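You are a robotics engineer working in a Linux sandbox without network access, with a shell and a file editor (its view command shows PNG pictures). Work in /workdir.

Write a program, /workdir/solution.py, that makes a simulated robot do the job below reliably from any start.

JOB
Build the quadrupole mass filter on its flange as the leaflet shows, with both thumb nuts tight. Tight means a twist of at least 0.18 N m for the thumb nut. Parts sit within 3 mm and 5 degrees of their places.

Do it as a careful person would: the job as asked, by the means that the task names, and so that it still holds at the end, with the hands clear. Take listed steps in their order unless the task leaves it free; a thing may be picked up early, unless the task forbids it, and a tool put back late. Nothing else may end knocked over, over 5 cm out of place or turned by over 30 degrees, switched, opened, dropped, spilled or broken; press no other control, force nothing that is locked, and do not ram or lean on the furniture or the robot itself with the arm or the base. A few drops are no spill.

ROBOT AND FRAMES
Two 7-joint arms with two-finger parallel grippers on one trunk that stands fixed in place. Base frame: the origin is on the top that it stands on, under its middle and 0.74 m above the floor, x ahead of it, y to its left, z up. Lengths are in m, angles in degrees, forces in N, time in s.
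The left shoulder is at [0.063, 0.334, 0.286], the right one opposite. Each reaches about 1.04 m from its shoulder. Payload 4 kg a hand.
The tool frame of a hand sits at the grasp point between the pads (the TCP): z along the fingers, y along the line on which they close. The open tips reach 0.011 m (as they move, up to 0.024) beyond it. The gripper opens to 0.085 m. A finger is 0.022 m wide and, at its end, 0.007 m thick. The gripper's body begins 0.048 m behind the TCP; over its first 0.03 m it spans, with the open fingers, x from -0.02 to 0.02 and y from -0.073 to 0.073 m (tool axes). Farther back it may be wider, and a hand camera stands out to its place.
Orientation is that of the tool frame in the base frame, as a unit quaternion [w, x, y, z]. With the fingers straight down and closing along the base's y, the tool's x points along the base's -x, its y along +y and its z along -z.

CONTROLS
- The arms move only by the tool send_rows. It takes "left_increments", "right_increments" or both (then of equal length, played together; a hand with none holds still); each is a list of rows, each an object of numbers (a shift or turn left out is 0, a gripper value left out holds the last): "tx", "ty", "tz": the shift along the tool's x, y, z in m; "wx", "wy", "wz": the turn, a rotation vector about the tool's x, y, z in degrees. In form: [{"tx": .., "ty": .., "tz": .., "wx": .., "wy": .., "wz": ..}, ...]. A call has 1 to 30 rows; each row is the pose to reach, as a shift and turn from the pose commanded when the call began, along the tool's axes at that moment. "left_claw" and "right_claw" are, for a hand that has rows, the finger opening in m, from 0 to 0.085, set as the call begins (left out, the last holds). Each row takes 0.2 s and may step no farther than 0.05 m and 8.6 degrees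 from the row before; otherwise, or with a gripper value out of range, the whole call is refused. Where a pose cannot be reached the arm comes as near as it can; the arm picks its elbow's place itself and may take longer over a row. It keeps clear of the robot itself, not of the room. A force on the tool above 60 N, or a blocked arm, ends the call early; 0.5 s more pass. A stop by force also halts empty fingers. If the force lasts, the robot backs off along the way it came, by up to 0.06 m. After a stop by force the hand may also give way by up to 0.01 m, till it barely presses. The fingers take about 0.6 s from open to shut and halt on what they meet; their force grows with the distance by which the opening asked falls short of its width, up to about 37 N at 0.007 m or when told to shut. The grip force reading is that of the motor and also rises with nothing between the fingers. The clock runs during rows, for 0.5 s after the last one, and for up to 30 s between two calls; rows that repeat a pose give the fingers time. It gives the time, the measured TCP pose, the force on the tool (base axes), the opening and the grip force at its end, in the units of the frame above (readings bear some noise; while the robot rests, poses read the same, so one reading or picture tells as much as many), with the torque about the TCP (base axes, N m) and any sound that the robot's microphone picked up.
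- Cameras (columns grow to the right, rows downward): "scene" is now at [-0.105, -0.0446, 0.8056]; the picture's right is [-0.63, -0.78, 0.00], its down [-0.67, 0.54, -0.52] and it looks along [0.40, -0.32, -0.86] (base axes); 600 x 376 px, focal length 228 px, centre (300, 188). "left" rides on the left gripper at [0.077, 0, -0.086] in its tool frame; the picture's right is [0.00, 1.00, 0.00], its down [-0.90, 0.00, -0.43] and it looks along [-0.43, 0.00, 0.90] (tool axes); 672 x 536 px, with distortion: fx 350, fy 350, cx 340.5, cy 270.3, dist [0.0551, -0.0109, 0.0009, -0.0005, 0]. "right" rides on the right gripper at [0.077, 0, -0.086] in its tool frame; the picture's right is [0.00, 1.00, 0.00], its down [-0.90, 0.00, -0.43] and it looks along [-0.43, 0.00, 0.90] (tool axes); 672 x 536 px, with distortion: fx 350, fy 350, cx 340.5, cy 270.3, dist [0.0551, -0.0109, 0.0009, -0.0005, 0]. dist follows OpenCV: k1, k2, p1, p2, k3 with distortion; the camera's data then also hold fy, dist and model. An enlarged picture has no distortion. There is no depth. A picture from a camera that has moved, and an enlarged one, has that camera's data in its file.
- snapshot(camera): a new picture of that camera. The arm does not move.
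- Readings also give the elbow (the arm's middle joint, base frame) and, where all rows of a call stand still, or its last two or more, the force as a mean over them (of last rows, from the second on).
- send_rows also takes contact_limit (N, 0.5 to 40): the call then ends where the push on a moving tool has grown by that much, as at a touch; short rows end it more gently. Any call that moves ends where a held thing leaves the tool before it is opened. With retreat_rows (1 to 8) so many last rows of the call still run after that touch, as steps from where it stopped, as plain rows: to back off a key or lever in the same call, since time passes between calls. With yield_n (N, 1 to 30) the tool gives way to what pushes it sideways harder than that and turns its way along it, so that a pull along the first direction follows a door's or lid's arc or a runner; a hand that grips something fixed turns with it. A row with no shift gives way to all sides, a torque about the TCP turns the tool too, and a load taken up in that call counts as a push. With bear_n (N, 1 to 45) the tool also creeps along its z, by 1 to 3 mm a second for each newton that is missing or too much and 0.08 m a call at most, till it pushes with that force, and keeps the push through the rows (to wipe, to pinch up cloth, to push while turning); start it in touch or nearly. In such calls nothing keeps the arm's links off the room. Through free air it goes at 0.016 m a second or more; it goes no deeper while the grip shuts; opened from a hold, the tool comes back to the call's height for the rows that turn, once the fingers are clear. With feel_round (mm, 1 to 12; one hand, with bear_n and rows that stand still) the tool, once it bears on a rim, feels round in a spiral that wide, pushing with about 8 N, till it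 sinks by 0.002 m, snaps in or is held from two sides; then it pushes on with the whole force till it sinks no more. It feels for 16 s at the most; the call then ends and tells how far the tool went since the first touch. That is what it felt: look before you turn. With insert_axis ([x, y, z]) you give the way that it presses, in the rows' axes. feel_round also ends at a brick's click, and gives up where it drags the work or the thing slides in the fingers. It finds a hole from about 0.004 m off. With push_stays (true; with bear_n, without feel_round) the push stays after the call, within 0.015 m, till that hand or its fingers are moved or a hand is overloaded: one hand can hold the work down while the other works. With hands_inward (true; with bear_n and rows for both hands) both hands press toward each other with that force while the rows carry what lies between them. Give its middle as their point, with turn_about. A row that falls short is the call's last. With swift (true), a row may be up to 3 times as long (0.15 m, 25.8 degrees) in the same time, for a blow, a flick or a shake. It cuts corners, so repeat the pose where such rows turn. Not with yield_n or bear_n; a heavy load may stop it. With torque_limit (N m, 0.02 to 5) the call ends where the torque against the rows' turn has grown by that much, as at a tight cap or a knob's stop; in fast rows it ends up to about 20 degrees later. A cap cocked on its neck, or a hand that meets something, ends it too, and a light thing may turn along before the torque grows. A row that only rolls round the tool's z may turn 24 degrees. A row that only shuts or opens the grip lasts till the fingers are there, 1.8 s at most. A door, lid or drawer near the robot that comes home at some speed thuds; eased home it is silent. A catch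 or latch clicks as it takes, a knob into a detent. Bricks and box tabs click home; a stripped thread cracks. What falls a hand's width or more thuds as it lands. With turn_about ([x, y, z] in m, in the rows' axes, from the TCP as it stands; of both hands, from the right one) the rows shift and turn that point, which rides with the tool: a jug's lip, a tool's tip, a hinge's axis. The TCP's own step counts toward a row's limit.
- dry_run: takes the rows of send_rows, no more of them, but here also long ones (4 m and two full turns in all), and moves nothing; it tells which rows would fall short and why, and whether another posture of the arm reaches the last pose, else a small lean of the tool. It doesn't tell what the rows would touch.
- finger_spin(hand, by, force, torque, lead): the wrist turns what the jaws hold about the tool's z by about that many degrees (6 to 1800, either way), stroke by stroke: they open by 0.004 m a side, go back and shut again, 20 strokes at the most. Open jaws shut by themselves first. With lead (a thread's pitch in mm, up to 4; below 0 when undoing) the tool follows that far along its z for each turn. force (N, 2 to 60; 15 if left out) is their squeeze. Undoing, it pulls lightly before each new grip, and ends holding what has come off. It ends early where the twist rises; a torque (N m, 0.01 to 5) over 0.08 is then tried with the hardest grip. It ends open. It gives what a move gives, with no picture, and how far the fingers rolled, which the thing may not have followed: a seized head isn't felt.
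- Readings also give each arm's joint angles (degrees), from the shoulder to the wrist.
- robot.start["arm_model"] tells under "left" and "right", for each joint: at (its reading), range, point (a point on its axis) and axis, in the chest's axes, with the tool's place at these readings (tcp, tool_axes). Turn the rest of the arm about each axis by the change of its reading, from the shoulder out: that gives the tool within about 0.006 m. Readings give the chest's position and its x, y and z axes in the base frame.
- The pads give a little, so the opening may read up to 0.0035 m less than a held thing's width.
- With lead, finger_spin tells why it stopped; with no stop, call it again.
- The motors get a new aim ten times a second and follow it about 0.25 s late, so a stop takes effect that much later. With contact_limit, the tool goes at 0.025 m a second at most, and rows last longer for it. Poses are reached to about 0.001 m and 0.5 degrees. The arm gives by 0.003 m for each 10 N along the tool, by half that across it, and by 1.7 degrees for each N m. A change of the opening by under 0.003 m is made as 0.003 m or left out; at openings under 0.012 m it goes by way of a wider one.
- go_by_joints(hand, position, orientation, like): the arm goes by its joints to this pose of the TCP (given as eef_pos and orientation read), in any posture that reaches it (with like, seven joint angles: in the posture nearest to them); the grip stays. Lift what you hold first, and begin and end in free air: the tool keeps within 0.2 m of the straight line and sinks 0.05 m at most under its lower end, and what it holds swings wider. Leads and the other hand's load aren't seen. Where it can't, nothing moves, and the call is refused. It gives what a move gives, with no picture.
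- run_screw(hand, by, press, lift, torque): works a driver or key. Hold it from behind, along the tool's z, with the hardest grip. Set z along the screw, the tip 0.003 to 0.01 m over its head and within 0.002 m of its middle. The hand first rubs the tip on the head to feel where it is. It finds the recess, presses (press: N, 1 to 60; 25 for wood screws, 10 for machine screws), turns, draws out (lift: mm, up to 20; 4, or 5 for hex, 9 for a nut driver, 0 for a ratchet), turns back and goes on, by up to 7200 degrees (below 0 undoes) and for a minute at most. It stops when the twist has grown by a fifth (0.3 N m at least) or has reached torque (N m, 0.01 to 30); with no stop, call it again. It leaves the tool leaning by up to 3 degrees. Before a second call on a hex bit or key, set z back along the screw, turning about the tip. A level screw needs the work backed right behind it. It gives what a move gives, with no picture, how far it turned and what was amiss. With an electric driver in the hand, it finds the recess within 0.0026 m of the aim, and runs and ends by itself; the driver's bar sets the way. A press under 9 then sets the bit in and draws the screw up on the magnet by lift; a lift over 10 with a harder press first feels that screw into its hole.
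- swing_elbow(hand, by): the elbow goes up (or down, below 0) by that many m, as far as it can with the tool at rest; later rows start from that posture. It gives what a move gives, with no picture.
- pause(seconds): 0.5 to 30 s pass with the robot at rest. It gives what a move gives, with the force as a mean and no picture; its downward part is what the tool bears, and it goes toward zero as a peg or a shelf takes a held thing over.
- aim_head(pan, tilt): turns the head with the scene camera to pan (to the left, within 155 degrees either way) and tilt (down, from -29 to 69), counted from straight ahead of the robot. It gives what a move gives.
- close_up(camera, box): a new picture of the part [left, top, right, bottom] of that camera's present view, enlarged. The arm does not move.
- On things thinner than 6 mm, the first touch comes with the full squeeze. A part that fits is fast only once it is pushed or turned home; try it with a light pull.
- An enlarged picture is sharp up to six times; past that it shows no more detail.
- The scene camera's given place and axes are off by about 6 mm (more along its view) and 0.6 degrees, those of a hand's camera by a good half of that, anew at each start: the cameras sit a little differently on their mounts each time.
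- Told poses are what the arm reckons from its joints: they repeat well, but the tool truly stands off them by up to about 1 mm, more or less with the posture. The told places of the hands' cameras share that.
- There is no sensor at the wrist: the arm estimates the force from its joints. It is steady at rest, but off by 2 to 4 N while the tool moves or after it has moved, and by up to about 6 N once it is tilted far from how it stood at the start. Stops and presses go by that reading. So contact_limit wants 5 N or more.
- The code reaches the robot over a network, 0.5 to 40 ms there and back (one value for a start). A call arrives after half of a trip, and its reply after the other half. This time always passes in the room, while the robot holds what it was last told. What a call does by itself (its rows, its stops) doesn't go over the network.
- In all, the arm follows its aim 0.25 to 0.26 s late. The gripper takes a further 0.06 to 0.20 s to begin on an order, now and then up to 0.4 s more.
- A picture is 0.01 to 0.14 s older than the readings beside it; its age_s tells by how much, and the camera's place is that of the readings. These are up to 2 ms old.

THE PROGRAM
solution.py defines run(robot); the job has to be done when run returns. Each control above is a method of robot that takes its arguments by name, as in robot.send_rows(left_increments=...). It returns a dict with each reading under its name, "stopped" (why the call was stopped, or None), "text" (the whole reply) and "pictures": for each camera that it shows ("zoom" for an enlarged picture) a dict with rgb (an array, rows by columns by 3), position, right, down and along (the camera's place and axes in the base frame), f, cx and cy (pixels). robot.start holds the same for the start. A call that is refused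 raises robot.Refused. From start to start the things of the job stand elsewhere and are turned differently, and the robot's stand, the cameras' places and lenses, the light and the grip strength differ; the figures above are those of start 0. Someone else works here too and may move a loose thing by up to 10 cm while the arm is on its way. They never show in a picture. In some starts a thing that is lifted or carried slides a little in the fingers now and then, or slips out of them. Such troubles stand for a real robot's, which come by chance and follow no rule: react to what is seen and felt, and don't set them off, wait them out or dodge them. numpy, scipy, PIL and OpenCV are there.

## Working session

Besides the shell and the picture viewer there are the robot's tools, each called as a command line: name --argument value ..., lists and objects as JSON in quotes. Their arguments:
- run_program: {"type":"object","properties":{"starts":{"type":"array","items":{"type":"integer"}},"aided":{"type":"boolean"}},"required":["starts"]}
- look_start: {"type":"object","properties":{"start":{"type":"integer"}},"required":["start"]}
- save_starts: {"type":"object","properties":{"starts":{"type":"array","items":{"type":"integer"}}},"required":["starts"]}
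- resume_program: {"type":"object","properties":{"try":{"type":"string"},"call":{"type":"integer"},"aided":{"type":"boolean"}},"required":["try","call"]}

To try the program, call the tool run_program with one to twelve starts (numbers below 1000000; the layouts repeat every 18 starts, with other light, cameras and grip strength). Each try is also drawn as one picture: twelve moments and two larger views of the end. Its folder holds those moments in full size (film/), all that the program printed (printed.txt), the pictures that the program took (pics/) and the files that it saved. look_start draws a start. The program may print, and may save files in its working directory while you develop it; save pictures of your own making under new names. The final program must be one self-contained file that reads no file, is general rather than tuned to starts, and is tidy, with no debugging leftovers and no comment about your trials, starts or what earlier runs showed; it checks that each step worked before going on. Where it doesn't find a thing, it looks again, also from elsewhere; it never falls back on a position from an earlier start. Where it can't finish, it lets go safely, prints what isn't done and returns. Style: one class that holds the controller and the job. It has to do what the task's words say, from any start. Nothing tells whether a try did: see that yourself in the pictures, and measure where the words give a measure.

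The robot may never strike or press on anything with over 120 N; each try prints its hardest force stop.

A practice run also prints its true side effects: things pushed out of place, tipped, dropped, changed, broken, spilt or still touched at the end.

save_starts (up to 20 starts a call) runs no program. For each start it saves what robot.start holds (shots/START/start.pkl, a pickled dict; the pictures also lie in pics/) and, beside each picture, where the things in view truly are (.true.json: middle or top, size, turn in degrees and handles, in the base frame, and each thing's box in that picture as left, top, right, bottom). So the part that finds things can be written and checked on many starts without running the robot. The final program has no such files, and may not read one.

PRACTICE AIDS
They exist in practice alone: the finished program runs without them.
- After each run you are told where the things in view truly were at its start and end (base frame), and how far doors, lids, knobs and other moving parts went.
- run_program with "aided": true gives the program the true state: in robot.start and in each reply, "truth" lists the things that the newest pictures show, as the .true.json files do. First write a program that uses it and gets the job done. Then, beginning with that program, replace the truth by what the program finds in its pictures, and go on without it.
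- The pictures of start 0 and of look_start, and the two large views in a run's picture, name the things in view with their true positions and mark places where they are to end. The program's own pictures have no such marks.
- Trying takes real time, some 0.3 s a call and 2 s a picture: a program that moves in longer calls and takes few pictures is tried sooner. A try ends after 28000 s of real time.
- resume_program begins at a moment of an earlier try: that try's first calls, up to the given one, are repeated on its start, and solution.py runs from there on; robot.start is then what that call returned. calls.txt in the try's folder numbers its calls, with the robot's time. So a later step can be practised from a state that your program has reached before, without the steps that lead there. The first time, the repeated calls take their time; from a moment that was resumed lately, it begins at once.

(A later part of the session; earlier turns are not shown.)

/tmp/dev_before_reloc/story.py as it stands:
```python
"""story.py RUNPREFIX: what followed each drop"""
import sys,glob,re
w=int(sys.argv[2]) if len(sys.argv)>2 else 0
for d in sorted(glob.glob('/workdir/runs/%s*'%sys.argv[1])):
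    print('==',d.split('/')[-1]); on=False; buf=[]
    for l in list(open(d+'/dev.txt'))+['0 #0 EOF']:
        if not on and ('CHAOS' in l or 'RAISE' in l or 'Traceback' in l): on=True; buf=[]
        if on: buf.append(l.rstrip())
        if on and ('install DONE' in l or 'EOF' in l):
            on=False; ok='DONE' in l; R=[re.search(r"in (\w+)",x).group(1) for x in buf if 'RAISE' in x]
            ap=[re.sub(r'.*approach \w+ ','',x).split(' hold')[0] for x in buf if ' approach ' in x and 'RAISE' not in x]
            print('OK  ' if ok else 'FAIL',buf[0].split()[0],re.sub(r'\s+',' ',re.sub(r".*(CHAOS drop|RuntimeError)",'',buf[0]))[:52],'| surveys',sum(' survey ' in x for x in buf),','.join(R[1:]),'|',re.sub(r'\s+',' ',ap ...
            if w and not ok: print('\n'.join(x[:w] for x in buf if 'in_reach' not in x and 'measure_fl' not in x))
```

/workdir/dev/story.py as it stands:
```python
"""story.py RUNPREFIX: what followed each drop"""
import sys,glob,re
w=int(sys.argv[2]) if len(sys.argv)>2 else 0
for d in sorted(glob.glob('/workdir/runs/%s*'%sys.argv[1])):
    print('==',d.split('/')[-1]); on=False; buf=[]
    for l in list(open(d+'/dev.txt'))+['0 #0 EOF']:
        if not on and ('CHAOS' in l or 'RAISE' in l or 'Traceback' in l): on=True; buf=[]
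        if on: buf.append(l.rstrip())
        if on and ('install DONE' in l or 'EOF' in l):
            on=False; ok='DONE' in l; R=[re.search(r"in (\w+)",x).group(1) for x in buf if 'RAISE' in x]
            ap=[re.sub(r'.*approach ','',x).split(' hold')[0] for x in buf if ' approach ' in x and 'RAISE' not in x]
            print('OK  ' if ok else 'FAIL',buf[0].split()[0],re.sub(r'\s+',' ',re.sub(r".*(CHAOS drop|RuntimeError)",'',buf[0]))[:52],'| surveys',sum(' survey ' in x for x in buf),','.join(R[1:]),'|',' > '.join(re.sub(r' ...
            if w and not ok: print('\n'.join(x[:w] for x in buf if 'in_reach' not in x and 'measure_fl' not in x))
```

run_program --starts '[0,1,3,4,6,8,10,13]' --aided true

```text
start 0: the program ran to its end; ended at 910 s after 525 calls; force stops 0; side effects: none; picture: runs/023_start0/film.png
truly, at the start (base frame, m): entrance lens middle [0.038, -0.2, 0.018], turned -4.0 degrees; white pole collar middle [0.159, -0.225, 0.024], turned -173.0 degrees; pink pole collar middle [0.163, -0.133, 0.022], turned -4.0 degrees; exit lens middle [0.043, -0.124, 0.02], turned -4.0 degrees; pole rod middle [0.601, -0.121, 0.058], turned -12.0 degrees; pole rod middle [0.644, -0.13, 0.058], turned -12.0 degrees; pole rod middle [0.687, -0.139, 0.058], turned -12.0 degrees; pole rod middle [0.73, -0.149, 0.058], turned -12.0 degrees; long sleeve middle [0.589, -0.176, 0.04], turned -12.0 degrees; short spacer middle [0.651, -0.18, 0.016], turned 15.0 degrees; long sleeve middle [0.718, -0.203, 0.04], turned -12.0 degrees; short spacer middle [0.62, -0.224, 0.016], turned -159.0 degrees; thumb nut middle [0.584, -0.21, 0.016], turned 80.0 degrees; thumb nut middle [0.674, -0.229, 0.016], turned -6.0 degrees; quadrupole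 leaflet middle [0.637, 0.151, 0.133], turned -13.0 degrees; pole board middle [0.654, -0.19, 0.019], turned -12.0 degrees
truly, at the end (base frame, m): entrance lens middle [0.38, -0.19, 0.026], turned 1.0 degrees; white pole collar middle [0.38, -0.189, 0.035], turned -180.0 degrees; pink pole collar middle [0.163, -0.133, 0.022], turned -4.0 degrees; exit lens middle [0.043, -0.124, 0.02], turned -4.0 degrees; pole rod middle [0.601, -0.121, 0.058], turned -12.0 degrees; pole rod middle [0.644, -0.13, 0.058], turned -12.0 degrees; pole rod middle [0.687, -0.139, 0.058], turned -12.0 degrees; pole rod middle [0.73, -0.149, 0.058], turned -12.0 degrees; long sleeve middle [0.346, -0.189, 0.075], turned 32.0 degrees; short spacer middle [0.651, -0.18, 0.016], turned 15.0 degrees; long sleeve middle [0.619, -0.227, 0.03], turned -48.0 degrees; short spacer middle [0.62, -0.224, 0.016], turned -159.0 degrees; thumb nut middle [0.584, -0.21, 0.016], turned 80.0 degrees; thumb nut middle [0.674, -0.229, 0.016], turned -6.0 degrees; blue lab t-shirt middle [0.267, 0.042, 0.044], its own corners (two of the hem, then the upper outer ends) [[0.276, -0.052, 0.004], [0.248, 0.052, 0.002], [0.396, -0.038, 0.012], [0.208, -0.027, 0.001]], the middle of its top edge [0.3, 0.153, 0.004], 12% lying open; quadrupole leaflet middle [0.637, 0.151, 0.133], turned -13.0 degrees
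Setback: the sleeve slipped out of the fingers.
Setback: the sleeve is not where it was seen.
Setback: the sleeve slipped out of the fingers.
Setback: the sleeve is not where it was seen.
Setback: the sleeve is not where it was seen.
Setback: the sleeve is not where it was seen.
Setback: the sleeve is not where it was seen.
Setback: the sleeve is not where it was seen.
Setback: the sleeve is not where it was seen.
Setback: the sleeve is not where it was seen.
Setback: there is no way to take the sleeve.
Setback: the sleeve is not where it was seen.
Setback: there is no way to take the sleeve.
Setback: there is no way to take the sleeve.
Setback: there is no way to take the sleeve.
Setback: the sleeve is not where it was seen.
Setback: there is no way to take the sleeve.
Not finished: the sleeve is not in its seat. Still to do: sleeve, pink collar, rod, rod, rod, rod, spacer, spacer, exit lens, nut, nut, tightening the nuts.

start 1: the program ran to its end; ended at 879 s after 662 calls; force stops 0; side effects: none; picture: runs/023_start1/film.png
truly, at the start (base frame, m): entrance lens middle [0.155, -0.205, 0.018], turned -14.0 degrees; white pole collar middle [0.239, -0.246, 0.024], turned 13.0 degrees; pink pole collar middle [0.29, -0.161, 0.022], turned -14.0 degrees; exit lens middle [0.174, -0.132, 0.02], turned -14.0 degrees; pole rod middle [0.672, -0.136, 0.058], turned 1.0 degrees; pole rod middle [0.716, -0.136, 0.058], turned 1.0 degrees; pole rod middle [0.76, -0.135, 0.058], turned 1.0 degrees; pole rod middle [0.804, -0.135, 0.058], turned 1.0 degrees; long sleeve middle [0.672, -0.192, 0.04], turned 1.0 degrees; long sleeve middle [0.804, -0.191, 0.04], turned 1.0 degrees; short spacer middle [0.815, -0.235, 0.016], turned -69.0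 degrees; thumb nut middle [0.698, -0.244, 0.016], turned 1.0 degrees; thumb nut middle [0.78, -0.243, 0.016], turned 1.0 degrees; blue lab t-shirt middle [0.367, 0.042, 0.044], its own corners (two of the hem, then the upper outer ends) [[0.376, -0.052, 0.004], [0.348, 0.052, 0.002], [0.496, -0.038, 0.012], [0.308, -0.027, 0.001]], the middle of its top edge [0.4, 0.153, 0.004], 12% lying open; quadrupole leaflet middle [0.803, 0.1, 0.133], turned 20.0 degrees; quadrupole flange middle [0.48, -0.19, 0.077], turned 0.0 degrees
truly, at the end (base frame, m): entrance lens middle [0.48, -0.19, 0.026], turned 1.0 degrees; white pole collar middle [0.48, -0.19, 0.035], turned -179.0 degrees; pink pole collar middle [0.48, -0.19, 0.113], turned 0.0 degrees; exit lens middle [0.48, -0.189, 0.138], turned 0.0 degrees; pole rod middle [0.473, -0.182, 0.081], turned 5.0 degrees; pole rod middle [0.472, -0.198, 0.081], turned 103.0 degrees; pole rod middle [0.488, -0.198, 0.081], turned 103.0 degrees; pole rod middle [0.489, -0.182, 0.081], turned -168.0 degrees; long sleeve middle [0.446, -0.19, 0.075], turned -26.0 degrees; long sleeve middle [0.514, -0.189, 0.075], turned -14.0 degrees; short spacer middle [0.446, -0.19, 0.127], turned -59.0 degrees; thumb nut middle [0.446, -0.19, 0.15], turned 1.0 degrees; thumb nut middle [0.514, -0.19, 0.15], turned 31.0 degrees; blue lab t-shirt middle [0.367, 0.042, 0.044], its own corners (two of the hem, then the upper outer ends) [[0.376, -0.052, 0.004], [0.348, 0.052, 0.002], [0.496, -0.038, 0.012], [0.308, -0.027, 0.001]], the middle of its top edge [0.4, 0.153, 0.004], 12% lying open
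Setback: the white collar slipped out of the fingers.
Setback: the rod slipped out of the fingers.
Setback: the rod slipped out of the fingers.
Setback: the left arm was held up on its way.
Setback: the rod cannot be brought to the flange.
Setback: the rod is not where it was seen.
Setback: the spacer slipped out of the fingers.
Setback: the spacer slipped out of the fingers.
The mass filter is built, and both thumb nuts are tight.

start 3: the program ran to its end; ended at 915 s after 469 calls; force stops 0; side effects: none; picture: runs/023_start3/film.png
truly, at the start (base frame, m): entrance lens middle [0.056, -0.231, 0.018], turned -2.0 degrees; white pole collar middle [0.176, -0.234, 0.024], turned -2.0 degrees; pink pole collar middle [0.168, -0.171, 0.022], turned 176.0 degrees; exit lens middle [0.058, -0.155, 0.02], turned -2.0 degrees; pole rod middle [0.582, -0.142, 0.058], turned 5.0 degrees; pole rod middle [0.626, -0.138, 0.058], turned 5.0 degrees; pole rod middle [0.67, -0.135, 0.058], turned 5.0 degrees; pole rod middle [0.714, -0.131, 0.058], turned 5.0 degrees; long sleeve middle [0.587, -0.198, 0.04], turned 5.0 degrees; long sleeve middle [0.718, -0.187, 0.04], turned 5.0 degrees; short spacer middle [0.666, -0.184, 0.016], turned -77.0 degrees; thumb nut middle [0.646, -0.232, 0.016], turned 32.0 degrees; thumb nut middle [0.698, -0.241, 0.016], turned 5.0 degrees; blue lab t-shirt middle [0.267, 0.042, 0.044], its own corners (two of the hem, then the upper outer ends) [[0.276, -0.052, 0.004], [0.248, 0.052, 0.002], [0.396, -0.039, 0.012], [0.208, -0.027, 0.001]], the middle of its top edge [0.3, 0.152, 0.004], 12% lying open; quadrupole flange middle [0.38, -0.19, 0.077], turned 0.0 degrees; quadrupole leaflet middle [0.74, 0.044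, 0.133], turned 6.0 degrees
truly, at the end (base frame, m): entrance lens middle [0.38, -0.19, 0.026], turned 0.0 degrees; white pole collar middle [0.38, -0.19, 0.035], turned 0.0 degrees; pink pole collar middle [0.168, -0.171, 0.022], turned 176.0 degrees; exit lens middle [0.058, -0.155, 0.02], turned -2.0 degrees; pole rod middle [0.582, -0.142, 0.058], turned 5.0 degrees; pole rod middle [0.626, -0.138, 0.058], turned 5.0 degrees; pole rod middle [0.67, -0.135, 0.058], turned 5.0 degrees; pole rod middle [0.714, -0.131, 0.058], turned 5.0 degrees; long sleeve middle [0.624, -0.205, 0.015], turned 83.0 degrees; long sleeve middle [0.346, -0.19, 0.075], turned 33.0 degrees; blue lab t-shirt middle [0.267, 0.042, 0.044], its own corners (two of the hem, then the upper outer ends) [[0.276, -0.052, 0.004], [0.248, 0.052, 0.002], [0.396, -0.039, 0.012], [0.208, -0.027, 0.001]], the middle of its top edge [0.3, 0.152, 0.004], 12% lying open
Setback: the sleeve slipped out of the fingers.
Setback: there is no way to take the sleeve.
Setback: there is no way to take the sleeve.
Setback: there is no way to take the sleeve.
Setback: there is no way to take the sleeve.
Setback: there is no way to take the sleeve.
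Setback: there is no way to take the sleeve.
Setback: there is no way to take the sleeve.
Setback: there is no way to take the sleeve.
Setback: there is no way to take the sleeve.
Setback: there is no way to take the sleeve.
Setback: there is no way to take the sleeve.
Setback: there is no way to take the sleeve.
Setback: there is no way to take the sleeve.
Setback: there is no way to take the sleeve.
Setback: there is no way to take the sleeve.
Setback: there is no way to take the sleeve.
Not finished: the sleeve is not in its seat. Still to do: sleeve, pink collar, rod, rod, rod, rod, spacer, spacer, exit lens, nut, nut, tightening the nuts.

start 4: the program ran to its end; ended at 1595 s after 913 calls; force stops 0; side effects: none; picture: runs/023_start4/film.png
truly, at the start (base frame, m): entrance lens middle [0.047, -0.225, 0.018], turned 2.0 degrees; white pole collar middle [0.167, -0.222, 0.024], turned 2.0 degrees; pink pole collar middle [0.165, -0.146, 0.022], turned 2.0 degrees; exit lens middle [0.045, -0.149, 0.02], turned 2.0 degrees; pole rod middle [0.597, -0.125, 0.058], turned -8.0 degrees; pole rod middle [0.64, -0.131, 0.058], turned -8.0 degrees; pole rod middle [0.684, -0.137, 0.058], turned -8.0 degrees; pole rod middle [0.727, -0.143, 0.058], turned -8.0 degrees; long sleeve middle [0.589, -0.18, 0.04], turned -8.0 degrees; short spacer middle [0.648, -0.162, 0.016], turned 80.0 degrees; long sleeve middle [0.72, -0.198, 0.04], turned -8.0 degrees; short spacer middle [0.648, -0.217, 0.016], turned 101.0 degrees; thumb nut middle [0.591, -0.22, 0.016], turned 32.0 degrees; thumb nut middle [0.688, -0.246, 0.016], turned -8.0 degrees; quadrupole leaflet middle [0.678, 0.034, 0.133], turned 1.0 degrees; pole board middle [0.654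, -0.189, 0.019], turned -8.0 degrees
truly, at the end (base frame, m): entrance lens middle [0.38, -0.19, 0.026], turned 0.0 degrees; white pole collar middle [0.38, -0.19, 0.035], turned 0.0 degrees; pink pole collar middle [0.38, -0.19, 0.113], turned 0.0 degrees; exit lens middle [0.38, -0.19, 0.138], turned 0.0 degrees; pole rod middle [0.388, -0.198, 0.081], turned 10.0 degrees; pole rod middle [0.388, -0.182, 0.081], turned -35.0 degrees; pole rod middle [0.372, -0.182, 0.081], turned 7.0 degrees; pole rod middle [0.372, -0.198, 0.081], turned -67.0 degrees; long sleeve middle [0.346, -0.19, 0.075], turned -22.0 degrees; short spacer middle [0.414, -0.19, 0.127], turned 13.0 degrees; long sleeve middle [0.414, -0.19, 0.075], turned -7.0 degrees; short spacer middle [0.346, -0.19, 0.127], turned 128.0 degrees; thumb nut middle [0.346, -0.19, 0.15], turned 47.0 degrees; thumb nut middle [0.696, -0.206, 0.016], turned -15.0 degrees; blue lab t-shirt middle [0.267, 0.042, 0.044], its own corners (two of the hem, then the upper outer ends) [[0.276, -0.052, 0.003], [0.248, 0.052, 0.002], [0.396, -0.038, 0.012], [0.208, -0.027, 0.001]], the middle of its top edge [0.3, 0.153, 0.004], 12% lying open
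Setback: the sleeve slipped out of the fingers.
Setback: the rod slipped out of the fingers.
Setback: the spacer slipped out of the fingers.
Setback: the exit lens slipped out of the fingers.
Setback: the nut slipped out of the fingers.
Setback: the nut slipped out of the fingers.
Setback: there is no way to take the nut.
Setback: there is no way to take the nut.
Setback: there is no way to take the nut.
Setback: there is no way to take the nut.
Setback: there is no way to take the nut.
Not finished: the nut is not in its seat. Still to do: nut, tightening the nuts.

start 6: the program ran to its end; ended at 1377 s after 866 calls; force stops 0; side effects: none; picture: runs/023_start6/film.png
truly, at the start (base frame, m): entrance lens middle [0.157, -0.245, 0.018], turned 4.0 degrees; white pole collar middle [0.277, -0.237, 0.024], turned 4.0 degrees; pink pole collar middle [0.249, -0.147, 0.022], turned -107.0 degrees; exit lens middle [0.152, -0.169, 0.02], turned 4.0 degrees; pole rod middle [0.677, -0.197, 0.058], turned 35.0 degrees; pole rod middle [0.713, -0.172, 0.058], turned 35.0 degrees; pole rod middle [0.749, -0.147, 0.058], turned 35.0 degrees; pole rod middle [0.785, -0.121, 0.058], turned 35.0 degrees; long sleeve middle [0.709, -0.243, 0.04], turned 35.0 degrees; short spacer middle [0.717, -0.203, 0.016], turned 32.0 degrees; long sleeve middle [0.817, -0.167, 0.04], turned 35.0 degrees; short spacer middle [0.754, -0.178, 0.016], turned -81.0 degrees; thumb nut middle [0.76, -0.253, 0.016], turned -143.0 degrees; thumb nut middle [0.793, -0.211, 0.016], turned 119.0 degrees; blue lab t-shirt middle [0.367, 0.042, 0.044], its own corners (two of the hem, then the upper outer ends) [[0.376, -0.052, 0.004], [0.348, 0.052, 0.002], [0.496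, -0.038, 0.012], [0.308, -0.027, 0.001]], the middle of its top edge [0.4, 0.153, 0.004], 12% lying open; quadrupole leaflet middle [0.763, 0.096, 0.133], turned 9.0 degrees
truly, at the end (base frame, m): entrance lens middle [0.481, -0.19, 0.026], turned 0.0 degrees; white pole collar middle [0.48, -0.19, 0.035], turned -1.0 degrees; pink pole collar middle [0.48, -0.19, 0.113], turned 180.0 degrees; exit lens middle [0.481, -0.19, 0.139], turned 0.0 degrees; pole rod middle [0.473, -0.182, 0.081], turned 34.0 degrees; pole rod middle [0.488, -0.182, 0.081], turned -147.0 degrees; pole rod middle [0.472, -0.198, 0.081], turned 16.0 degrees; pole rod middle [0.489, -0.198, 0.081], turned -15.0 degrees; long sleeve middle [0.446, -0.19, 0.075], turned 62.0 degrees; short spacer middle [0.447, -0.19, 0.127], turned 107.0 degrees; long sleeve middle [0.514, -0.19, 0.075], turned 7.0 degrees; short spacer middle [0.514, -0.19, 0.127], turned -7.0 degrees; thumb nut middle [0.482, -0.07, 0.012], turned 41.0 degrees; thumb nut middle [0.446, -0.19, 0.15], turned 163.0 degrees; blue lab t-shirt middle [0.367, 0.042, 0.044], its own corners (two of the hem, then the upper outer ends) [[0.376, -0.052, 0.004], [0.348, 0.052, 0.002], [0.496, -0.038, 0.012], [0.308, -0.027, 0.001]], the middle of its top edge [0.4, 0.153, 0.004], 12% lying open
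Setback: the sleeve slipped out of the fingers.
Setback: the pink collar slipped out of the fingers.
Setback: the rod slipped out of the fingers.
Setback: the rod cannot be brought to the flange.
Setback: the nut slipped out of the fingers.
Setback: there is no way to take the nut.
Setback: there is no way to take the nut.
Setback: there is no way to take the nut.
Setback: there is no way to take the nut.
Setback: there is no way to take the nut.
Setback: there is no way to take the nut.
Setback: there is no way to take the nut.
Setback: there is no way to take the nut.
Setback: there is no way to take the nut.
Setback: the nut is not where it was seen.
Setback: there is no way to take the nut.
Setback: there is no way to take the nut.
Setback: there is no way to take the nut.
Setback: the nut is not where it was seen.
Setback: there is no way to take the nut.
Setback: there is no way to take the nut.
Not finished: the nut is not in its seat. Still to do: nut, tightening the nuts.

start 8: the program ran to its end; ended at 1205 s after 666 calls; force stops 0; side effects: wq upper was dropped, not set down; wq lower was dropped, not set down; wq pole3 was dropped, not set down; wq pole1 was dropped, not set down; picture: runs/023_start8/film.png
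truly, at the start (base frame, m): entrance lens middle [0.038, -0.224, 0.018], turned -1.0 degrees; white pole collar middle [0.158, -0.226, 0.024], turned -1.0 degrees; pink pole collar middle [0.16, -0.15, 0.022], turned -1.0 degrees; exit lens middle [0.04, -0.148, 0.02], turned -1.0 degrees; pole rod middle [0.584, -0.134, 0.058], turned 0.0 degrees; pole rod middle [0.628, -0.134, 0.058], turned 0.0 degrees; pole rod middle [0.672, -0.134, 0.058], turned 0.0 degrees; pole rod middle [0.716, -0.134, 0.058], turned 0.0 degrees; long sleeve middle [0.584, -0.19, 0.04], turned 0.0 degrees; short spacer middle [0.615, -0.187, 0.016], turned -123.0 degrees; long sleeve middle [0.716, -0.19, 0.04], turned 0.0 degrees; short spacer middle [0.647, -0.233, 0.016], turned 156.0 degrees; thumb nut middle [0.574, -0.24, 0.016], turned -148.0 degrees; thumb nut middle [0.691, -0.242, 0.016], turned 0.0 degrees; blue lab t-shirt middle [0.267, 0.042, 0.044], its own corners (two of the hem, then the upper outer ends) [[0.276, -0.052, 0.004], [0.248, 0.052, 0.002], [0.396, -0.039, 0.012], [0.208, -0.027, 0.001]], the middle of its top edge [0.3, 0.152, 0.004], 12% lying open; quadrupole flange middle [0.38, -0.19, 0.077], turned 0.0 degrees
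truly, at the end (base frame, m): entrance lens middle [0.379, -0.19, 0.026], turned 0.0 degrees; white pole collar middle [0.379, -0.19, 0.035], turned 0.0 degrees; pink pole collar middle [0.38, -0.19, 0.113], turned 0.0 degrees; exit lens middle [0.04, -0.148, 0.02], turned -1.0 degrees; pole rod middle [0.372, -0.183, 0.081], turned 16.0 degrees; pole rod middle [0.467, -0.166, 0.027], turned 25.0 degrees; pole rod middle [0.387, -0.198, 0.081], turned -12.0 degrees; pole rod middle [0.387, -0.182, 0.081], turned -10.0 degrees; long sleeve middle [0.346, -0.19, 0.075], turned -11.0 degrees; short spacer middle [0.615, -0.187, 0.016], turned -123.0 degrees; long sleeve middle [0.414, -0.19, 0.075], turned -21.0 degrees; short spacer middle [0.647, -0.233, 0.016], turned 156.0 degrees; thumb nut middle [0.574, -0.24, 0.016], turned -148.0 degrees; thumb nut middle [0.691, -0.242, 0.016], turned 0.0 degrees; blue lab t-shirt middle [0.267, 0.042, 0.044], its own corners (two of the hem, then the upper outer ends) [[0.276, -0.052, 0.004], [0.248, 0.052, 0.002], [0.396, -0.039, 0.012], [0.208, -0.027, 0.001]], the middle of its top edge [0.3, 0.152, 0.004], 12% lying open
Setback: the white collar slipped out of the fingers.
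Setback: the sleeve cannot be made out between the fingers.
Setback: the pink collar slipped out of the fingers.
Setback: the rod slipped out of the fingers.
Setback: the rod slipped out of the fingers.
Setback: the rod is not where it was seen.
Setback: the rod is not where it was seen.
Setback: the rod is not where it was seen.
Setback: the rod is not where it was seen.
Setback: the rod is not where it was seen.
Setback: the rod is not where it was seen.
Setback: the rod is not where it was seen.
Setback: the rod is not where it was seen.
Setback: there is no way to take the rod.
Setback: the rod is not where it was seen.
Setback: there is no way to take the rod.
Setback: the rod is not where it was seen.
Setback: there is no way to take the rod.
Setback: there is no way to take the rod.
Setback: there is no way to take the rod.
Setback: there is no way to take the rod.
Not finished: the rod is not in its seat. Still to do: rod, spacer, spacer, exit lens, nut, nut, tightening the nuts.

start 10: the program ran to its end; ended at 1278 s after 743 calls; force stops 0; side effects: wq pole3 was dropped, not set down; wq pole2 was dropped, not set down; wq upper was dropped, not set down; wq pole1 was dropped, not set down; picture: runs/023_start10/film.png
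truly, at the start (base frame, m): entrance lens middle [0.046, -0.227, 0.018], turned -4.0 degrees; white pole collar middle [0.165, -0.235, 0.024], turned -4.0 degrees; pink pole collar middle [0.188, -0.131, 0.02], turned -132.0 degrees; exit lens middle [0.051, -0.152, 0.02], turned -4.0 degrees; pole rod middle [0.583, -0.13, 0.058], turned -5.0 degrees; pole rod middle [0.627, -0.133, 0.058], turned -5.0 degrees; pole rod middle [0.671, -0.137, 0.058], turned -5.0 degrees; pole rod middle [0.715, -0.14, 0.058], turned -5.0 degrees; long sleeve middle [0.579, -0.186, 0.04], turned -5.0 degrees; short spacer middle [0.677, -0.189, 0.016], turned -18.0 degrees; long sleeve middle [0.71, -0.196, 0.04], turned -5.0 degrees; short spacer middle [0.642, -0.257, 0.016], turned 10.0 degrees; thumb nut middle [0.574, -0.232, 0.016], turned 75.0 degrees; thumb nut middle [0.713, -0.238, 0.016], turned -103.0 degrees; quadrupole leaflet middle [0.731, 0.042, 0.133], turned 10.0 degrees; pole board middle [0.644, -0.191, 0.019], turned -5.0 degrees
truly, at the end (base frame, m): entrance lens middle [0.38, -0.19, 0.026], turned 0.0 degrees; white pole collar middle [0.38, -0.19, 0.035], turned 1.0 degrees; pink pole collar middle [0.38, -0.189, 0.113], turned 180.0 degrees; exit lens middle [0.051, -0.152, 0.02], turned -4.0 degrees; pole rod middle [0.372, -0.182, 0.081], turned -4.0 degrees; pole rod middle [0.388, -0.182, 0.081], turned -101.0 degrees; pole rod middle [0.388, -0.197, 0.081], turned 38.0 degrees; pole rod middle [0.465, -0.167, 0.028], turned -20.0 degrees; long sleeve middle [0.346, -0.19, 0.075], turned -18.0 degrees; short spacer middle [0.677, -0.189, 0.016], turned -18.0 degrees; long sleeve middle [0.414, -0.19, 0.075], turned -34.0 degrees; short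 spacer middle [0.643, -0.257, 0.016], turned 10.0 degrees; thumb nut middle [0.575, -0.232, 0.016], turned 75.0 degrees; thumb nut middle [0.713, -0.238, 0.016], turned -103.0 degrees; blue lab t-shirt middle [0.268, 0.042, 0.043], its own corners (two of the hem, then the upper outer ends) [[0.276, -0.052, 0.004], [0.248, 0.052, 0.002], [0.396, -0.038, 0.012], [0.208, -0.027, 0.001]], the middle of its top edge [0.3, 0.153, 0.004], 12% lying open
Setback: the entrance lens slipped out of the fingers.
Setback: the pink collar slipped out of the fingers.
Setback: the rod slipped out of the fingers.
Setback: the rod slipped out of the fingers.
Setback: the rod slipped out of the fingers.
Setback: the rod cannot be brought to the flange.
Setback: the rod is not where it was seen.
Setback: the rod is not where it was seen.
Setback: the rod is not where it was seen.
Setback: the rod is not where it was seen.
Setback: the rod is not where it was seen.
Setback: the rod is not where it was seen.
Setback: the rod is not where it was seen.
Setback: the rod is not where it was seen.
Setback: there is no way to take the rod.
Setback: the rod is not where it was seen.
Setback: there is no way to take the rod.
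Setback: the rod is not where it was seen.
Setback: the rod is not where it was seen.
Setback: the right arm was held up on its way.
Setback: there is no way to take the rod.
Setback: there is no way to take the rod.
Not finished: the rod is not in its seat. Still to do: rod, spacer, spacer, exit lens, nut, nut, tightening the nuts.

start 13: the program ran to its end; ended at 1516 s after 1066 calls; force stops 0; side effects: none; picture: runs/023_start13/film.png
truly, at the start (base frame, m): entrance lens middle [0.049, -0.235, 0.018], turned 0.0 degrees; white pole collar middle [0.177, -0.256, 0.022], turned 54.0 degrees; pink pole collar middle [0.169, -0.159, 0.022], turned 0.0 degrees; exit lens middle [0.049, -0.159, 0.02], turned 0.0 degrees; pole rod middle [0.581, -0.128, 0.058], turned 3.0 degrees; pole rod middle [0.625, -0.126, 0.058], turned 3.0 degrees; pole rod middle [0.669, -0.123, 0.058], turned 3.0 degrees; pole rod middle [0.713, -0.12, 0.058], turned 3.0 degrees; long sleeve middle [0.584, -0.184, 0.04], turned 3.0 degrees; short spacer middle [0.659, -0.184, 0.016], turned 70.0 degrees; long sleeve middle [0.716, -0.176, 0.04], turned 3.0 degrees; short spacer middle [0.656, -0.227, 0.016], turned 45.0 degrees; thumb nut middle [0.613, -0.234, 0.016], turned 3.0 degrees; thumb nut middle [0.694, -0.23, 0.016], turned 3.0 degrees; blue lab t-shirt middle [0.267, 0.042, 0.044], its own corners (two of the hem, then the upper outer ends) [[0.276, -0.052, 0.004], [0.248, 0.052, 0.002], [0.396, -0.038, 0.012], [0.208, -0.027, 0.001]], the middle of its top edge [0.3, 0.153, 0.004], 12% lying open; quadrupole flange middle [0.38, -0.19, 0.077], turned 0.0 degrees
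truly, at the end (base frame, m): entrance lens middle [0.38, -0.19, 0.026], turned 0.0 degrees; white pole collar middle [0.562, -0.148, 0.029], turned 6.0 degrees; pink pole collar middle [0.169, -0.159, 0.022], turned 0.0 degrees; exit lens middle [0.049, -0.159, 0.02], turned 0.0 degrees; pole rod middle [0.581, -0.117, 0.058], turned 0.0 degrees; pole rod middle [0.625, -0.117, 0.058], turned 0.0 degrees; pole rod middle [0.669, -0.117, 0.058], turned 0.0 degrees; pole rod middle [0.713, -0.117, 0.058], turned 0.0 degrees; long sleeve middle [0.582, -0.174, 0.04], turned -19.0 degrees; short spacer middle [0.657, -0.177, 0.016], turned 68.0 degrees; long sleeve middle [0.713, -0.173, 0.04], turned 0.0 degrees; thumb nut middle [0.608, -0.226, 0.016], turned 1.0 degrees; blue lab t-shirt middle [0.267, 0.042, 0.044], its own corners (two of the hem, then the upper outer ends) [[0.276, -0.052, 0.004], [0.248, 0.052, 0.002], [0.396, -0.038, 0.012], [0.208, -0.027, 0.001]], the middle of its top edge [0.3, 0.153, 0.004], 12% lying open
Setback: the white collar slipped out of the fingers.
Setback: the white collar cannot be brought to the flange.
Setback: the fingers met something on their way to the white collar.
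Setback: no white collar is to be seen.
Setback: the fingers met something on their way to the white collar.
Setback: the fingers met something on their way to the white collar.
Setback: the white collar is not where it was seen.
Setback: the fingers met something on their way to the white collar.
Setback: no white collar is to be seen.
Setback: no white collar is to be seen.
Setback: no white collar is to be seen.
Setback: no white collar is to be seen.
Setback: no white collar is to be seen.
Setback: no white collar is to be seen.
Setback: no white collar is to be seen.
Setback: no white collar is to be seen.
Not finished: the white collar is not in its seat. Still to do: white collar, sleeve, sleeve, pink collar, rod, rod, rod, rod, spacer, spacer, exit lens, nut, nut, tightening the nuts.
```

```bash
cd /workdir; python3 dev/story.py 023 | cut -c1-330; for s in 8 10 6; do echo == $s; grep "CHAOS\|SOUND\|let_go\|slipped" runs/023_start$s/dev.txt | cut -c1-120; done
```

```text
== 023_start0
OK   169.7  sleeve [ 590.1 -176.2 180.2] y-150.1 t0.2 | surveys 1  | right sleeve [ 588.8 -175.3 7.5] y-0.0 t0.0 lean 0
FAIL 231.9 ('the sleeve is not where it was seen') | surveys 72 play,approach,approach,approach,approach,approach,approach,approach,approach,approach,approach,approach,approach,approach,approach,install | right sleeve [ 718.2 -203.3 7.6] y-0.0 t0.0 lean 0
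== 023_start1
OK   118.9 ('the white collar slipped out of the fingers') | surveys 1  | left white collar [ 306.5 -201.2 24.8] y57.6 t11.0 lean 0
OK   332.1  rod [ 520.6 -188.3 180.2] y156.7 t0.4 | surveys 1  | right rod [ 761.4 -135.2 8.5] y-0.0 t0.4 lean 12
OK   416.7  rod [ 449.2 -214.2 181.2] y-164.6 t0.2 | surveys 3 travel | left rod [ 342.3 -250.1 5.3] y177.2 t89.1 lean 72 > right rod [ 388. -314.8 0.1] y-0.0 t3.4 lean 0
OK   581.8 ('the rod cannot be brought to the flange') | surveys 3 approach | right rod [ 383.6 -309.1 0.2] y-0.0 t4.5 lean 0
OK   664.7  spacer [ 501.4 -231.2 180.6] y-164.7 t0.4 | surveys 1  | right spacer [ 387.9 -284.4 0. ] y-0.0 t0.3 lean 0
OK   734.9  spacer [ 700.4 -221.7 95.5] y157.4 t0.4 | surveys 1  | right spacer [ 691. -225.2 8.7] y0.0 t0.5 lean 0
== 023_start10
OK   85.8 ('the entrance lens slipped out of the fingers') | surveys 1  | left entrance lens [ 44. -227.9 15.4] y176.7 t0.7 lean 24
OK   281.9  pink collar [ 421.6 -310.1 179. ] y179.9 t0.2 | surveys 1  | right pink collar [ 419.9 -318.3 0. ] y-1.7 t0.0 lean 0
OK   338.0  rod [ 501.7 -157.3 179.9] y-157.3 t0.2 | surveys 1  | right rod [ 584.2 -129.5 8.4] y-0.0 t0.3 lean 0
OK   408.6  rod [ 670.6 -137. 111.7] y-149.7 t0.2 | surveys 1  | right rod [ 671.1 -136.6 7.6] y0.0 t0.1 lean 0
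OK   462.2  rod [ 470.7 -172.5 180.6] y-165.1 t0.5 | surveys 3 carry_to_flange | right rod [ 549.9 -181.1 5.3] y31.7 t89.2 lean 72 > right rod [ 463.4 -277.4 0.1] y-0.0 t4.4 lean 0
FAIL 589.5 ('the rod is not where it was seen') | surveys 71 approach,approach,approach,approach,approach,approach,approach,approach,approach,approach,approach,approach,travel,approach,approach,install | 
== 023_start13
FAIL 137.1  white collar [ 295.1 -188.2 179. ] y82.1 t8.5 | surveys 199 carry_to_flange,take,locate,take,take,approach,take,locate,locate,locate,locate,locate,locate,locate,locate,install | left white collar [ 295. -179.8 0. ] y74.0 t0.1 lean 0 > right white collar [ 563.1 -155.3 24.1] y10.3 t45.1 lean 0 > right white collar [ 5
== 023_start3
OK   176.1  sleeve [ 587. -197.9 146.2] y-135.0 t0.4 | surveys 1  | right sleeve [ 720.7 -185.8 8.3] y0.0 t1.5 lean 0
FAIL 225.3 ('there is no way to take the sleeve') | surveys 71 approach,approach,approach,approach,approach,approach,approach,approach,approach,approach,approach,approach,approach,approach,approach,install | 
== 023_start4
OK   215.4  sleeve [ 720.8 -198.7 180.8] y-179.9 t0.3 | surveys 1  | right sleeve [ 720. -198.8 8.2] y-0.0 t0.1 lean 0
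OK   435.7  rod [ 460.8 -184.6 179.1] y172.4 t0.3 | surveys 1  | right rod [ 454. -186.4 0. ] y0.0 t0.1 lean 0
OK   537.5  spacer [ 495.1 -199.7 180.7] y-138.4 t1.7 | surveys 1  | right spacer [ 483.8 -201.2 0. ] y-0.0 t1.2 lean 0
OK   616.5  exit lens [307. -94.7 140.7] y126.0 t0.3 | surveys 1  | right exit lens [307. -94.4 -2. ] y129.4 t1.4 lean 0
OK   683.0  nut [ 687.7 -246.8 180.2] y-165.1 t0.6 | surveys 1  | right nut [ 590.1 -219.9 8. ] y-0.0 t0.2 lean 0
FAIL 744.3  nut [ 696.6 -205.7 35.1] y179.9 t178.9 | surveys 71 approach,approach,approach,approach,approach,install | DETOUR right nut [ 695.7 -205.5 22.5] y0.0 t178.7 lean 180 > DETOUR right nut [ 695.7 -205.3 22.7] y0.0 t178.9 lean 180 > DETOUR right nut [ 696. -205.2 23. ] y0.0 t178.9 lean 180
== 023_start6
OK   166.6  sleeve [ 579.1 -216.6 180.4] y-172.5 t0.3 | surveys 1  | right sleeve [ 551.7 -208.5 0. ] y-0.0 t0.0 lean -12
OK   295.4  pink collar [ 521.3 -309.2 180.6] y-180.0 t0.4 | surveys 1  | right pink collar [ 520.2 -308.4 0.5] y1.4 t0.1 lean 0
OK   376.7  rod [ 661.8 -203.7 89.8] y-175.0 t0.0 | surveys 1  | right rod [ 786.8 -120.6 7. ] y-0.0 t0.8 lean 24
OK   443.2 ('the rod cannot be brought to the flange') | surveys 1  | right rod [ 591.8 -281.2 0.2] y-0.0 t5.1 lean 0
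OK   681.5  nut [ 720.8 -243.3 180.1] y-166.9 t0.3 | surveys 1  | right nut [ 793.5 -210.3 8. ] y-0.0 t0.6 lean 12
FAIL 720.0 ('there is no way to take the nut') | surveys 74 approach,approach,approach,approach,approach,approach,approach,approach,approach,approach,approach,approach,approach,approach,approach,install | 
== 023_start8
OK   133.3  white collar [ 283.4 -135.5 125. ] y179.5 t0.6 | surveys 1  | left white collar [ 322.3 -107.3 -0.1] y176.7 t0.0 lean 0
OK   243.9 ('the sleeve cannot be made out between the fingers' | surveys 1  | right sleeve [ 499.9 -311.2 0. ] y0.0 t1.1 lean 0
OK   318.7  pink collar [382.7 -81.9 162.3] y179.5 t0.3 | surveys 1  | left pink collar [408.5 -75.6 -0.2] y176.0 t0.0 lean 0
OK   387.5  rod [ 543.1 -151.1 180. ] y-165.1 t0.4 | surveys 1  | right rod [ 583.6 -135.6 7.5] y-0.0 t0.1 lean 0
OK   484.2  rod [ 387.2 -180.9 180.1] y-165.1 t0.1 | surveys 0  | 
FAIL 505.7 ('the rod is not where it was seen') | surveys 73 approach,approach,approach,approach,approach,approach,approach,approach,approach,approach,approach,approach,approach,approach,approach,install | 
== 8
 108.2 #77 let_go at 48.6 F [0.6, 1.6, -3.1]
 133.3 #95 CHAOS drop white collar [ 283.4 -135.5  125. ] y179.5 t0.6
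 133.3 #96 SOUND ['heard: thud']
 135.9 #97 RAISE in play RuntimeError('the white collar slipped out of the fingers')
 172.7 #122 let_go at 52.3 F [0.7, -0.4, -1.6]
 217.7 #154 let_go at 44.0 F [0.2, 0.3, 0.1]
 251.8 #181 let_go at 10.3 F [0.0, 0.2, 0.7]
 288.2 #208 let_go at 44.5 F [4.1, 0.1, 0.0]
 318.7 #229 CHAOS drop pink collar [382.7 -81.9 162.3] y179.5 t0.3
 318.7 #230 SOUND ['heard: thud']
 321.3 #231 RAISE in play RuntimeError('the pink collar slipped out of the fingers')
 358.3 #258 let_go at 108.2 F [0.3, -1.7, -1.5]
 387.5 #278 CHAOS drop rod [ 543.1 -151.1  180. ] y-165.1 t0.4
 387.5 #279 SOUND ['heard: thud']
 390.6 #280 RAISE in play RuntimeError('the rod slipped out of the fingers')
 421.8 #302 let_go at 34.3 F [1.0, 0.7, -1.2]
 457.1 #328 let_go at 47.7 F [0.2, 0.2, -2.2]
 484.2 #348 CHAOS drop rod [ 387.2 -180.9  180.1] y-165.1 t0.1
 487.0 #350 RAISE in play RuntimeError('the rod slipped out of the fingers')
== 10
  85.8 #61 RAISE in play RuntimeError('the entrance lens slipped out of the fingers')
 129.2 #96 let_go at 48.8 F [3.0, -1.1, -1.9]
 168.4 #126 let_go at 52.3 F [1.8, -0.9, -2.0]
 214.1 #158 let_go at 43.5 F [-0.4, 0.1, 1.2]
 254.3 #188 let_go at 43.4 F [-1.0, -0.3, -0.6]
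 281.9 #206 CHAOS drop pink collar [ 421.6 -310.1  179. ] y179.9 t0.2
 281.9 #207 SOUND ['heard: thud']
 284.4 #208 RAISE in play RuntimeError('the pink collar slipped out of the fingers')
 317.2 #234 let_go at 108.4 F [-1.7, 0.8, 1.0]
 338.0 #252 CHAOS drop rod [ 501.7 -157.3  179.9] y-157.3 t0.2
 338.0 #253 SOUND ['heard: thud']
 340.5 #254 RAISE in play RuntimeError('the rod slipped out of the fingers')
 384.9 #288 let_go at 33.8 F [-0.7, 1.8, 0.3]
 408.6 #306 CHAOS drop rod [ 670.6 -137.   111.7] y-149.7 t0.2
 411.0 #308 RAISE in play RuntimeError('the rod slipped out of the fingers')
 440.4 #329 let_go at 47.9 F [-0.6, 0.5, -0.3]
 462.2 #347 CHAOS drop rod [ 470.7 -172.5  180.6] y-165.1 t0.5
 462.2 #348 SOUND ['heard: thud']
 464.5 #349 RAISE in play RuntimeError('the rod slipped out of the fingers')
 518.3 #392 let_go at 0.1 F [-1.5, -0.1, 0.9]
 572.0 #435 let_go at 47.7 F [-1.0, 2.1, -0.4]
== 6
  97.8 #71 let_go at 59.1 F [1.2, 0.9, -2.4]
 136.0 #101 let_go at 52.7 F [0.3, 0.6, -4.0]
 166.6 #121 CHAOS drop sleeve [ 579.1 -216.6  180.4] y-172.5 t0.3
 166.6 #122 SOUND ['heard: thud']
 169.7 #123 RAISE in play RuntimeError('the sleeve slipped out of the fingers')
 223.3 #160 let_go at 44.1 F [-0.6, 0.8, 0.0]
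 270.0 #190 let_go at 43.9 F [-0.4, 0.7, 0.7]
 295.4 #208 CHAOS drop pink collar [ 521.3 -309.2  180.6] y-180.0 t0.4
 295.4 #209 SOUND ['heard: thud']
 297.9 #210 RAISE in play RuntimeError('the pink collar slipped out of the fingers')
 326.0 #234 let_go at 108.1 F [0.3, -0.4, -0.7]
 356.7 #261 let_go at 33.8 F [-1.5, -0.8, -0.5]
 376.7 #281 CHAOS drop rod [ 661.8 -203.7   89.8] y-175.0 t0.0
 376.7 #282 SOUND ['heard: thud']
 379.0 #283 RAISE in play RuntimeError('the rod slipped out of the fingers')
 410.5 #304 let_go at 45.1 F [-1.0, 0.4, -1.4]
 451.7 #346 let_go at -0.9 F [-1.6, 0.7, 2.6]
 489.2 #376 let_go at 44.9 F [-0.4, 0.6, -0.7]
 527.4 #405 let_go at 47.9 F [-2.5, -0.7, -0.6]
 564.2 #434 let_go at 119.9 F [-1.1, 1.3, 1.1]
 599.3 #465 let_go at 120.0 F [-1.2, 0.6, 0.4]
 652.5 #500 let_go at 135.1 F [-2.2, -0.7, -0.8]
 681.5 #520 CHAOS drop nut [ 720.8 -243.3  180.1] y-166.9 t0.3
 681.5 #521 SOUND ['heard: thud']
 684.0 #522 RAISE in play RuntimeError('the nut slipped out of the fingers')
 712.4 #543 let_go at 143.7 F [-0.4, 2.0, -0.4]
```

```bash
cd /workdir; for s in 0 3 4 6 8 10; do echo == $s; grep "survey" runs/023_start$s/dev.txt | grep -v "\]:  TRUE" | tail -n 3 | cut -c1-250; done; grep -h -B7 "cannot be brought" runs/023_start{1,6,10,13}/dev.txt | cut -c1-200 | awk '!s[$0]++' | head -50
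```

```text
== 0
 866.3 #509 survey pic118 at [ 540. -150.   30.] boards ['l', 'p']: slee [ 623 -230   13] t90 s0.63 TRUE [ 346 -189   75] t0 [ 619 -227   30] t90 (4.2s)
 872.2 #512 survey pic119 at [ 700. -320.   30.] boards ['l', 'p']: slee [ 615 -222   13] t90 s0.61 TRUE [ 346 -189   75] t0 [ 619 -227   30] t90 (3.9s)
 877.8 #515 survey pic120 at [ 540. -320.   30.] boards ['l', 'p']: slee [ 624 -222   14] t97 s0.53 TRUE [ 346 -189   75] t0 [ 619 -227   30] t90 (4.1s)
== 3
 868.7 #456 survey pic108 at [ 540. -320.   30.] boards ['l', 'p']: slee [ 626 -204   14] t82 s0.80 TRUE [ 624 -205   15] t90 [ 346 -190   75] t0 (4.3s)
 874.5 #459 survey pic109 at [ 700. -320.   30.] boards ['l', 'p']: slee [ 623 -203   12] t94 s0.71 TRUE [ 624 -205   15] t90 [ 346 -190   75] t0 (4.3s)
 881.1 #462 survey pic110 at [ 380. -150.   30.] boards ['l', 'p']: slee [ 398 -201   50] t89 s0.44 TRUE [ 624 -205   15] t90 [ 346 -190   75] t0 (6.4s)
== 4
1546.4 #897 survey pic216 at [ 700. -320.   30.] boards ['l', 'p']: nut [ 695 -205   14] t180 s0.75 TRUE [ 346 -190  150] t0 [ 696 -206   16] t180 (3.2s)
1551.5 #900 survey pic217 at [ 540. -150.   30.] boards ['l', 'p']: nut [ 695 -205   15] t180 s0.59 TRUE [ 346 -190  150] t0 [ 696 -206   16] t180 (3.5s)
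1561.7 #906 survey pic219 at [ 540. -320.   30.] boards ['l', 'p']: nut [ 434 -188   28] t93 s0.55 TRUE [ 346 -190  150] t0 [ 696 -206   16] t180 (3.6s)
== 6
1331.7 #841 survey pic209 at [ 675.  -196.1   30. ] boards ['l', 'p']: nut [ 708 -152   20] t88 s0.66 TRUE [482 -70  12] t90 [ 446 -190  150] t0 (3.0s)
1347.3 #853 survey pic213 at [ 540. -150.   30.] boards ['l', 'p']: nut [ 541 -197   12] t93 s0.61 TRUE [482 -70  12] t90 [ 446 -190  150] t0 (4.6s)
1353.5 #856 survey pic214 at [ 540. -320.   30.] boards ['l', 'p']: nut [ 534 -192   28] t90 s0.69 TRUE [482 -70  12] t90 [ 446 -190  150] t0 (3.1s)
== 8
1148.7 #649 survey pic159 at [ 380. -150.   30.] boards ['l', 'p']: rod [ 464 -168    6] t88 s0.58 TRUE [ 372 -183   81] t0 [ 467 -166   27] t62 [ 387 -198   81] t0 [ 387 -182   81] t0 (4.2s)
1154.7 #652 survey pic160 at [ 540. -320.   30.] boards ['l', 'p']: rod [ 463 -156    6] t89 s0.62 TRUE [ 372 -183   81] t0 [ 467 -166   27] t62 [ 387 -198   81] t0 [ 387 -182   81] t0 (2.8s)
1168.4 #661 survey pic163 at [ 380. -320.   30.] boards ['l', 'p']: rod [ 473 -155    6] t90 s0.49 TRUE [ 372 -183   81] t0 [ 467 -166   27] t62 [ 387 -198   81] t0 [ 387 -182   81] t0 (4.0s)
== 10
1191.6 #724 survey pic189 at [ 380. -150.   30.] boards ['l', 'p']: rod [ 462 -169    6] t88 s0.59 TRUE [ 372 -182   81] t0 [ 388 -182   81] t180 [ 388 -197   81] t0 [ 465 -167   28] t61 (4.2s)
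1198.3 #727 survey pic190 at [ 540. -320.   30.] boards ['l', 'p']: rod [ 460 -155    6] t90 s0.54 TRUE [ 372 -182   81] t0 [ 388 -182   81] t180 [ 388 -197   81] t0 [ 465 -167   28] t61 (3.0s)
1213.2 #736 survey pic193 at [ 380. -320.   30.] boards ['l', 'p']: rod [ 485 -155    6] t91 s0.45 TRUE [ 372 -182   81] t0 [ 388 -182   81] t180 [ 388 -197   81] t0 [ 465 -167   28] t61 (4.1s)
 553.7 #400 survey pic103 at [ 380. -320.   30.] boards ['l', 'p']:  TRUE [ 473 -182   81] t0 [ 650 -402    6] t90 [ 489 -198   81] t0 [ 489 -182   81] t0 (2.6s)
 557.8 #403 survey pic104 at [ 540. -320.   30.] boards ['l', 'p']: rod [ 650 -404    6] t90 s0.84 TRUE [ 473 -182   81] t0 [ 650 -402    6] t90 [ 489 -198   81] t0 [ 489 -182   81] t0 (4.1s)
 566.9 #406 approach right rod [ 681.7 -362.9    4.8] y53.0 t88.7 lean 72 hold [ 0.  0. 56.] open 24 pic105 sup 0.70 0.72 ERR [ 1.6 -0.7  0. ] tt90 (2.2s)
 571.0 #409 take w 11.6 (0.0s)
 576.7 #414 measure_flange False [ 481.1 -189.6    0.3] y0.2 t0.0 pic107 sup 0.16 0.17 0.14 0.17 0.16 0.16 (1.4s)
 579.3 #418 measure_flange False [ 481.1 -189.6    0.3] y0.2 t0.0 pic109 sup 0.15 0.16 0.17 0.18 0.17 0.15 (1.4s)
 581.8 #422 measure_flange False [ 481.1 -189.6    0.3] y0.2 t0.0 pic111 sup  (0.3s)
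 581.8 #422 RAISE in carry_to_flange RuntimeError('the rod cannot be brought to the flange')
--
 437.6 #330 in_reach NO right [ 396.7 -121.5  263.9] y-60.0 t108.0 (0.0s)
 437.6 #331 in_reach NO right [ 396.7 -121.5  263.9] y-60.0 t108.0 (0.0s)
 440.4 #335 measure_flange False [ 480.3 -189.6    0.4] y0.1 t0.0 pic81 sup 0.13 0.16 0.15 0.19 0.13 0.16 (1.5s)
 440.4 #336 in_reach NO right [ 396.7 -121.5  283.9] y-60.0 t108.0 (0.0s)
 440.4 #337 in_reach NO right [ 396.7 -121.5  283.9] y-60.0 t108.0 (0.0s)
 440.4 #338 in_reach NO right [ 396.7 -121.5  283.9] y-60.0 t108.0 (0.0s)
 443.2 #342 measure_flange False [ 480.3 -189.6    0.4] y0.1 t0.0 pic83 sup 0.16 0.17 0.15 0.17 0.17 0.17 (1.6s)
 443.2 #342 RAISE in carry_to_flange RuntimeError('the rod cannot be brought to the flange')
 475.4 #362 inspect rod None pic85 sup 0.00 0.07 0.04 0.00 0.04 0.01  (4.4s)
 479.9 #365 survey pic86 at [ 430.  -175.6   30. ] boards ['l', 'p']: rod [ 507 -206    6] t92 s0.70; rod [ 462 -166    6] t89 s0.61 TRUE [ 372 -182   81] t0 [ 507 -208    6] t90 [ 388 -197   81] t0 [
 493.0 #368 approach right rod [ 549.9 -181.1    5.3] y31.7 t89.2 lean 72 hold [ 0.  0. 56.] open 24 pic87 sup 0.65 0.67 ERR [0.4 0.6 0. ] tt90 (4.1s)
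 497.0 #371 take w 12.0 (0.0s)
 505.7 #377 measure_flange False [ 380.6 -189.1    0.3] y-0.1 t0.0 pic89 sup 0.16 0.13 0.14 0.16 0.13 0.12 (1.5s)
 508.4 #381 measure_flange False [ 380.6 -189.1    0.3] y-0.1 t0.0 pic91 sup 0.16 0.14 0.16 0.17 0.16 0.15 (1.4s)
 511.0 #385 measure_flange False [ 380.6 -189.1    0.3] y-0.1 t0.0 pic93 sup 0.17 0.15 0.14 0.16 0.16 0.15 (1.4s)
 511.0 #385 RAISE in carry_to_flange RuntimeError('the rod cannot be brought to the flange')
 142.7 #106 measure_flange True [ 379.4 -190.1    0.3] y0.0 t0.0 pic20 sup 0.76 (0.2s)
 149.4 #110 measure_flange True [ 379.2 -190.4    0.3] y0.0 t0.0 pic22 sup 0.78 (0.2s)
 154.5 #114 measure_flange True [ 379.5 -190.3    0.2] y0.0 t0.0 pic24 sup 0.79 (0.2s)
 154.5 #115 inspect white collar None pic25 sup 0.15 0.11 0.12 0.12 0.11 0.10  (11.0s)
 161.3 #118 survey pic26 at [ 300.8 -181.7   30. ] boards ['l']: whit [ 294 -179   10] t2 s0.81 TRUE [ 296 -180    8] t0 (4.5s)
 169.3 #121 approach left white collar [ 295.  -179.8    0. ] y74.0 t0.1 lean 0 hold [-33.   0.  11.] open 52 pic27 sup 0.96 0.96 0.96 0.96 ERR [-1.   0.2  0. ] tt0 (1.1s)
 174.1 #124 take w 40.0 (0.0s)
 176.3 #125 RAISE in carry_to_flange RuntimeError('the white collar cannot be brought to the flange')
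```

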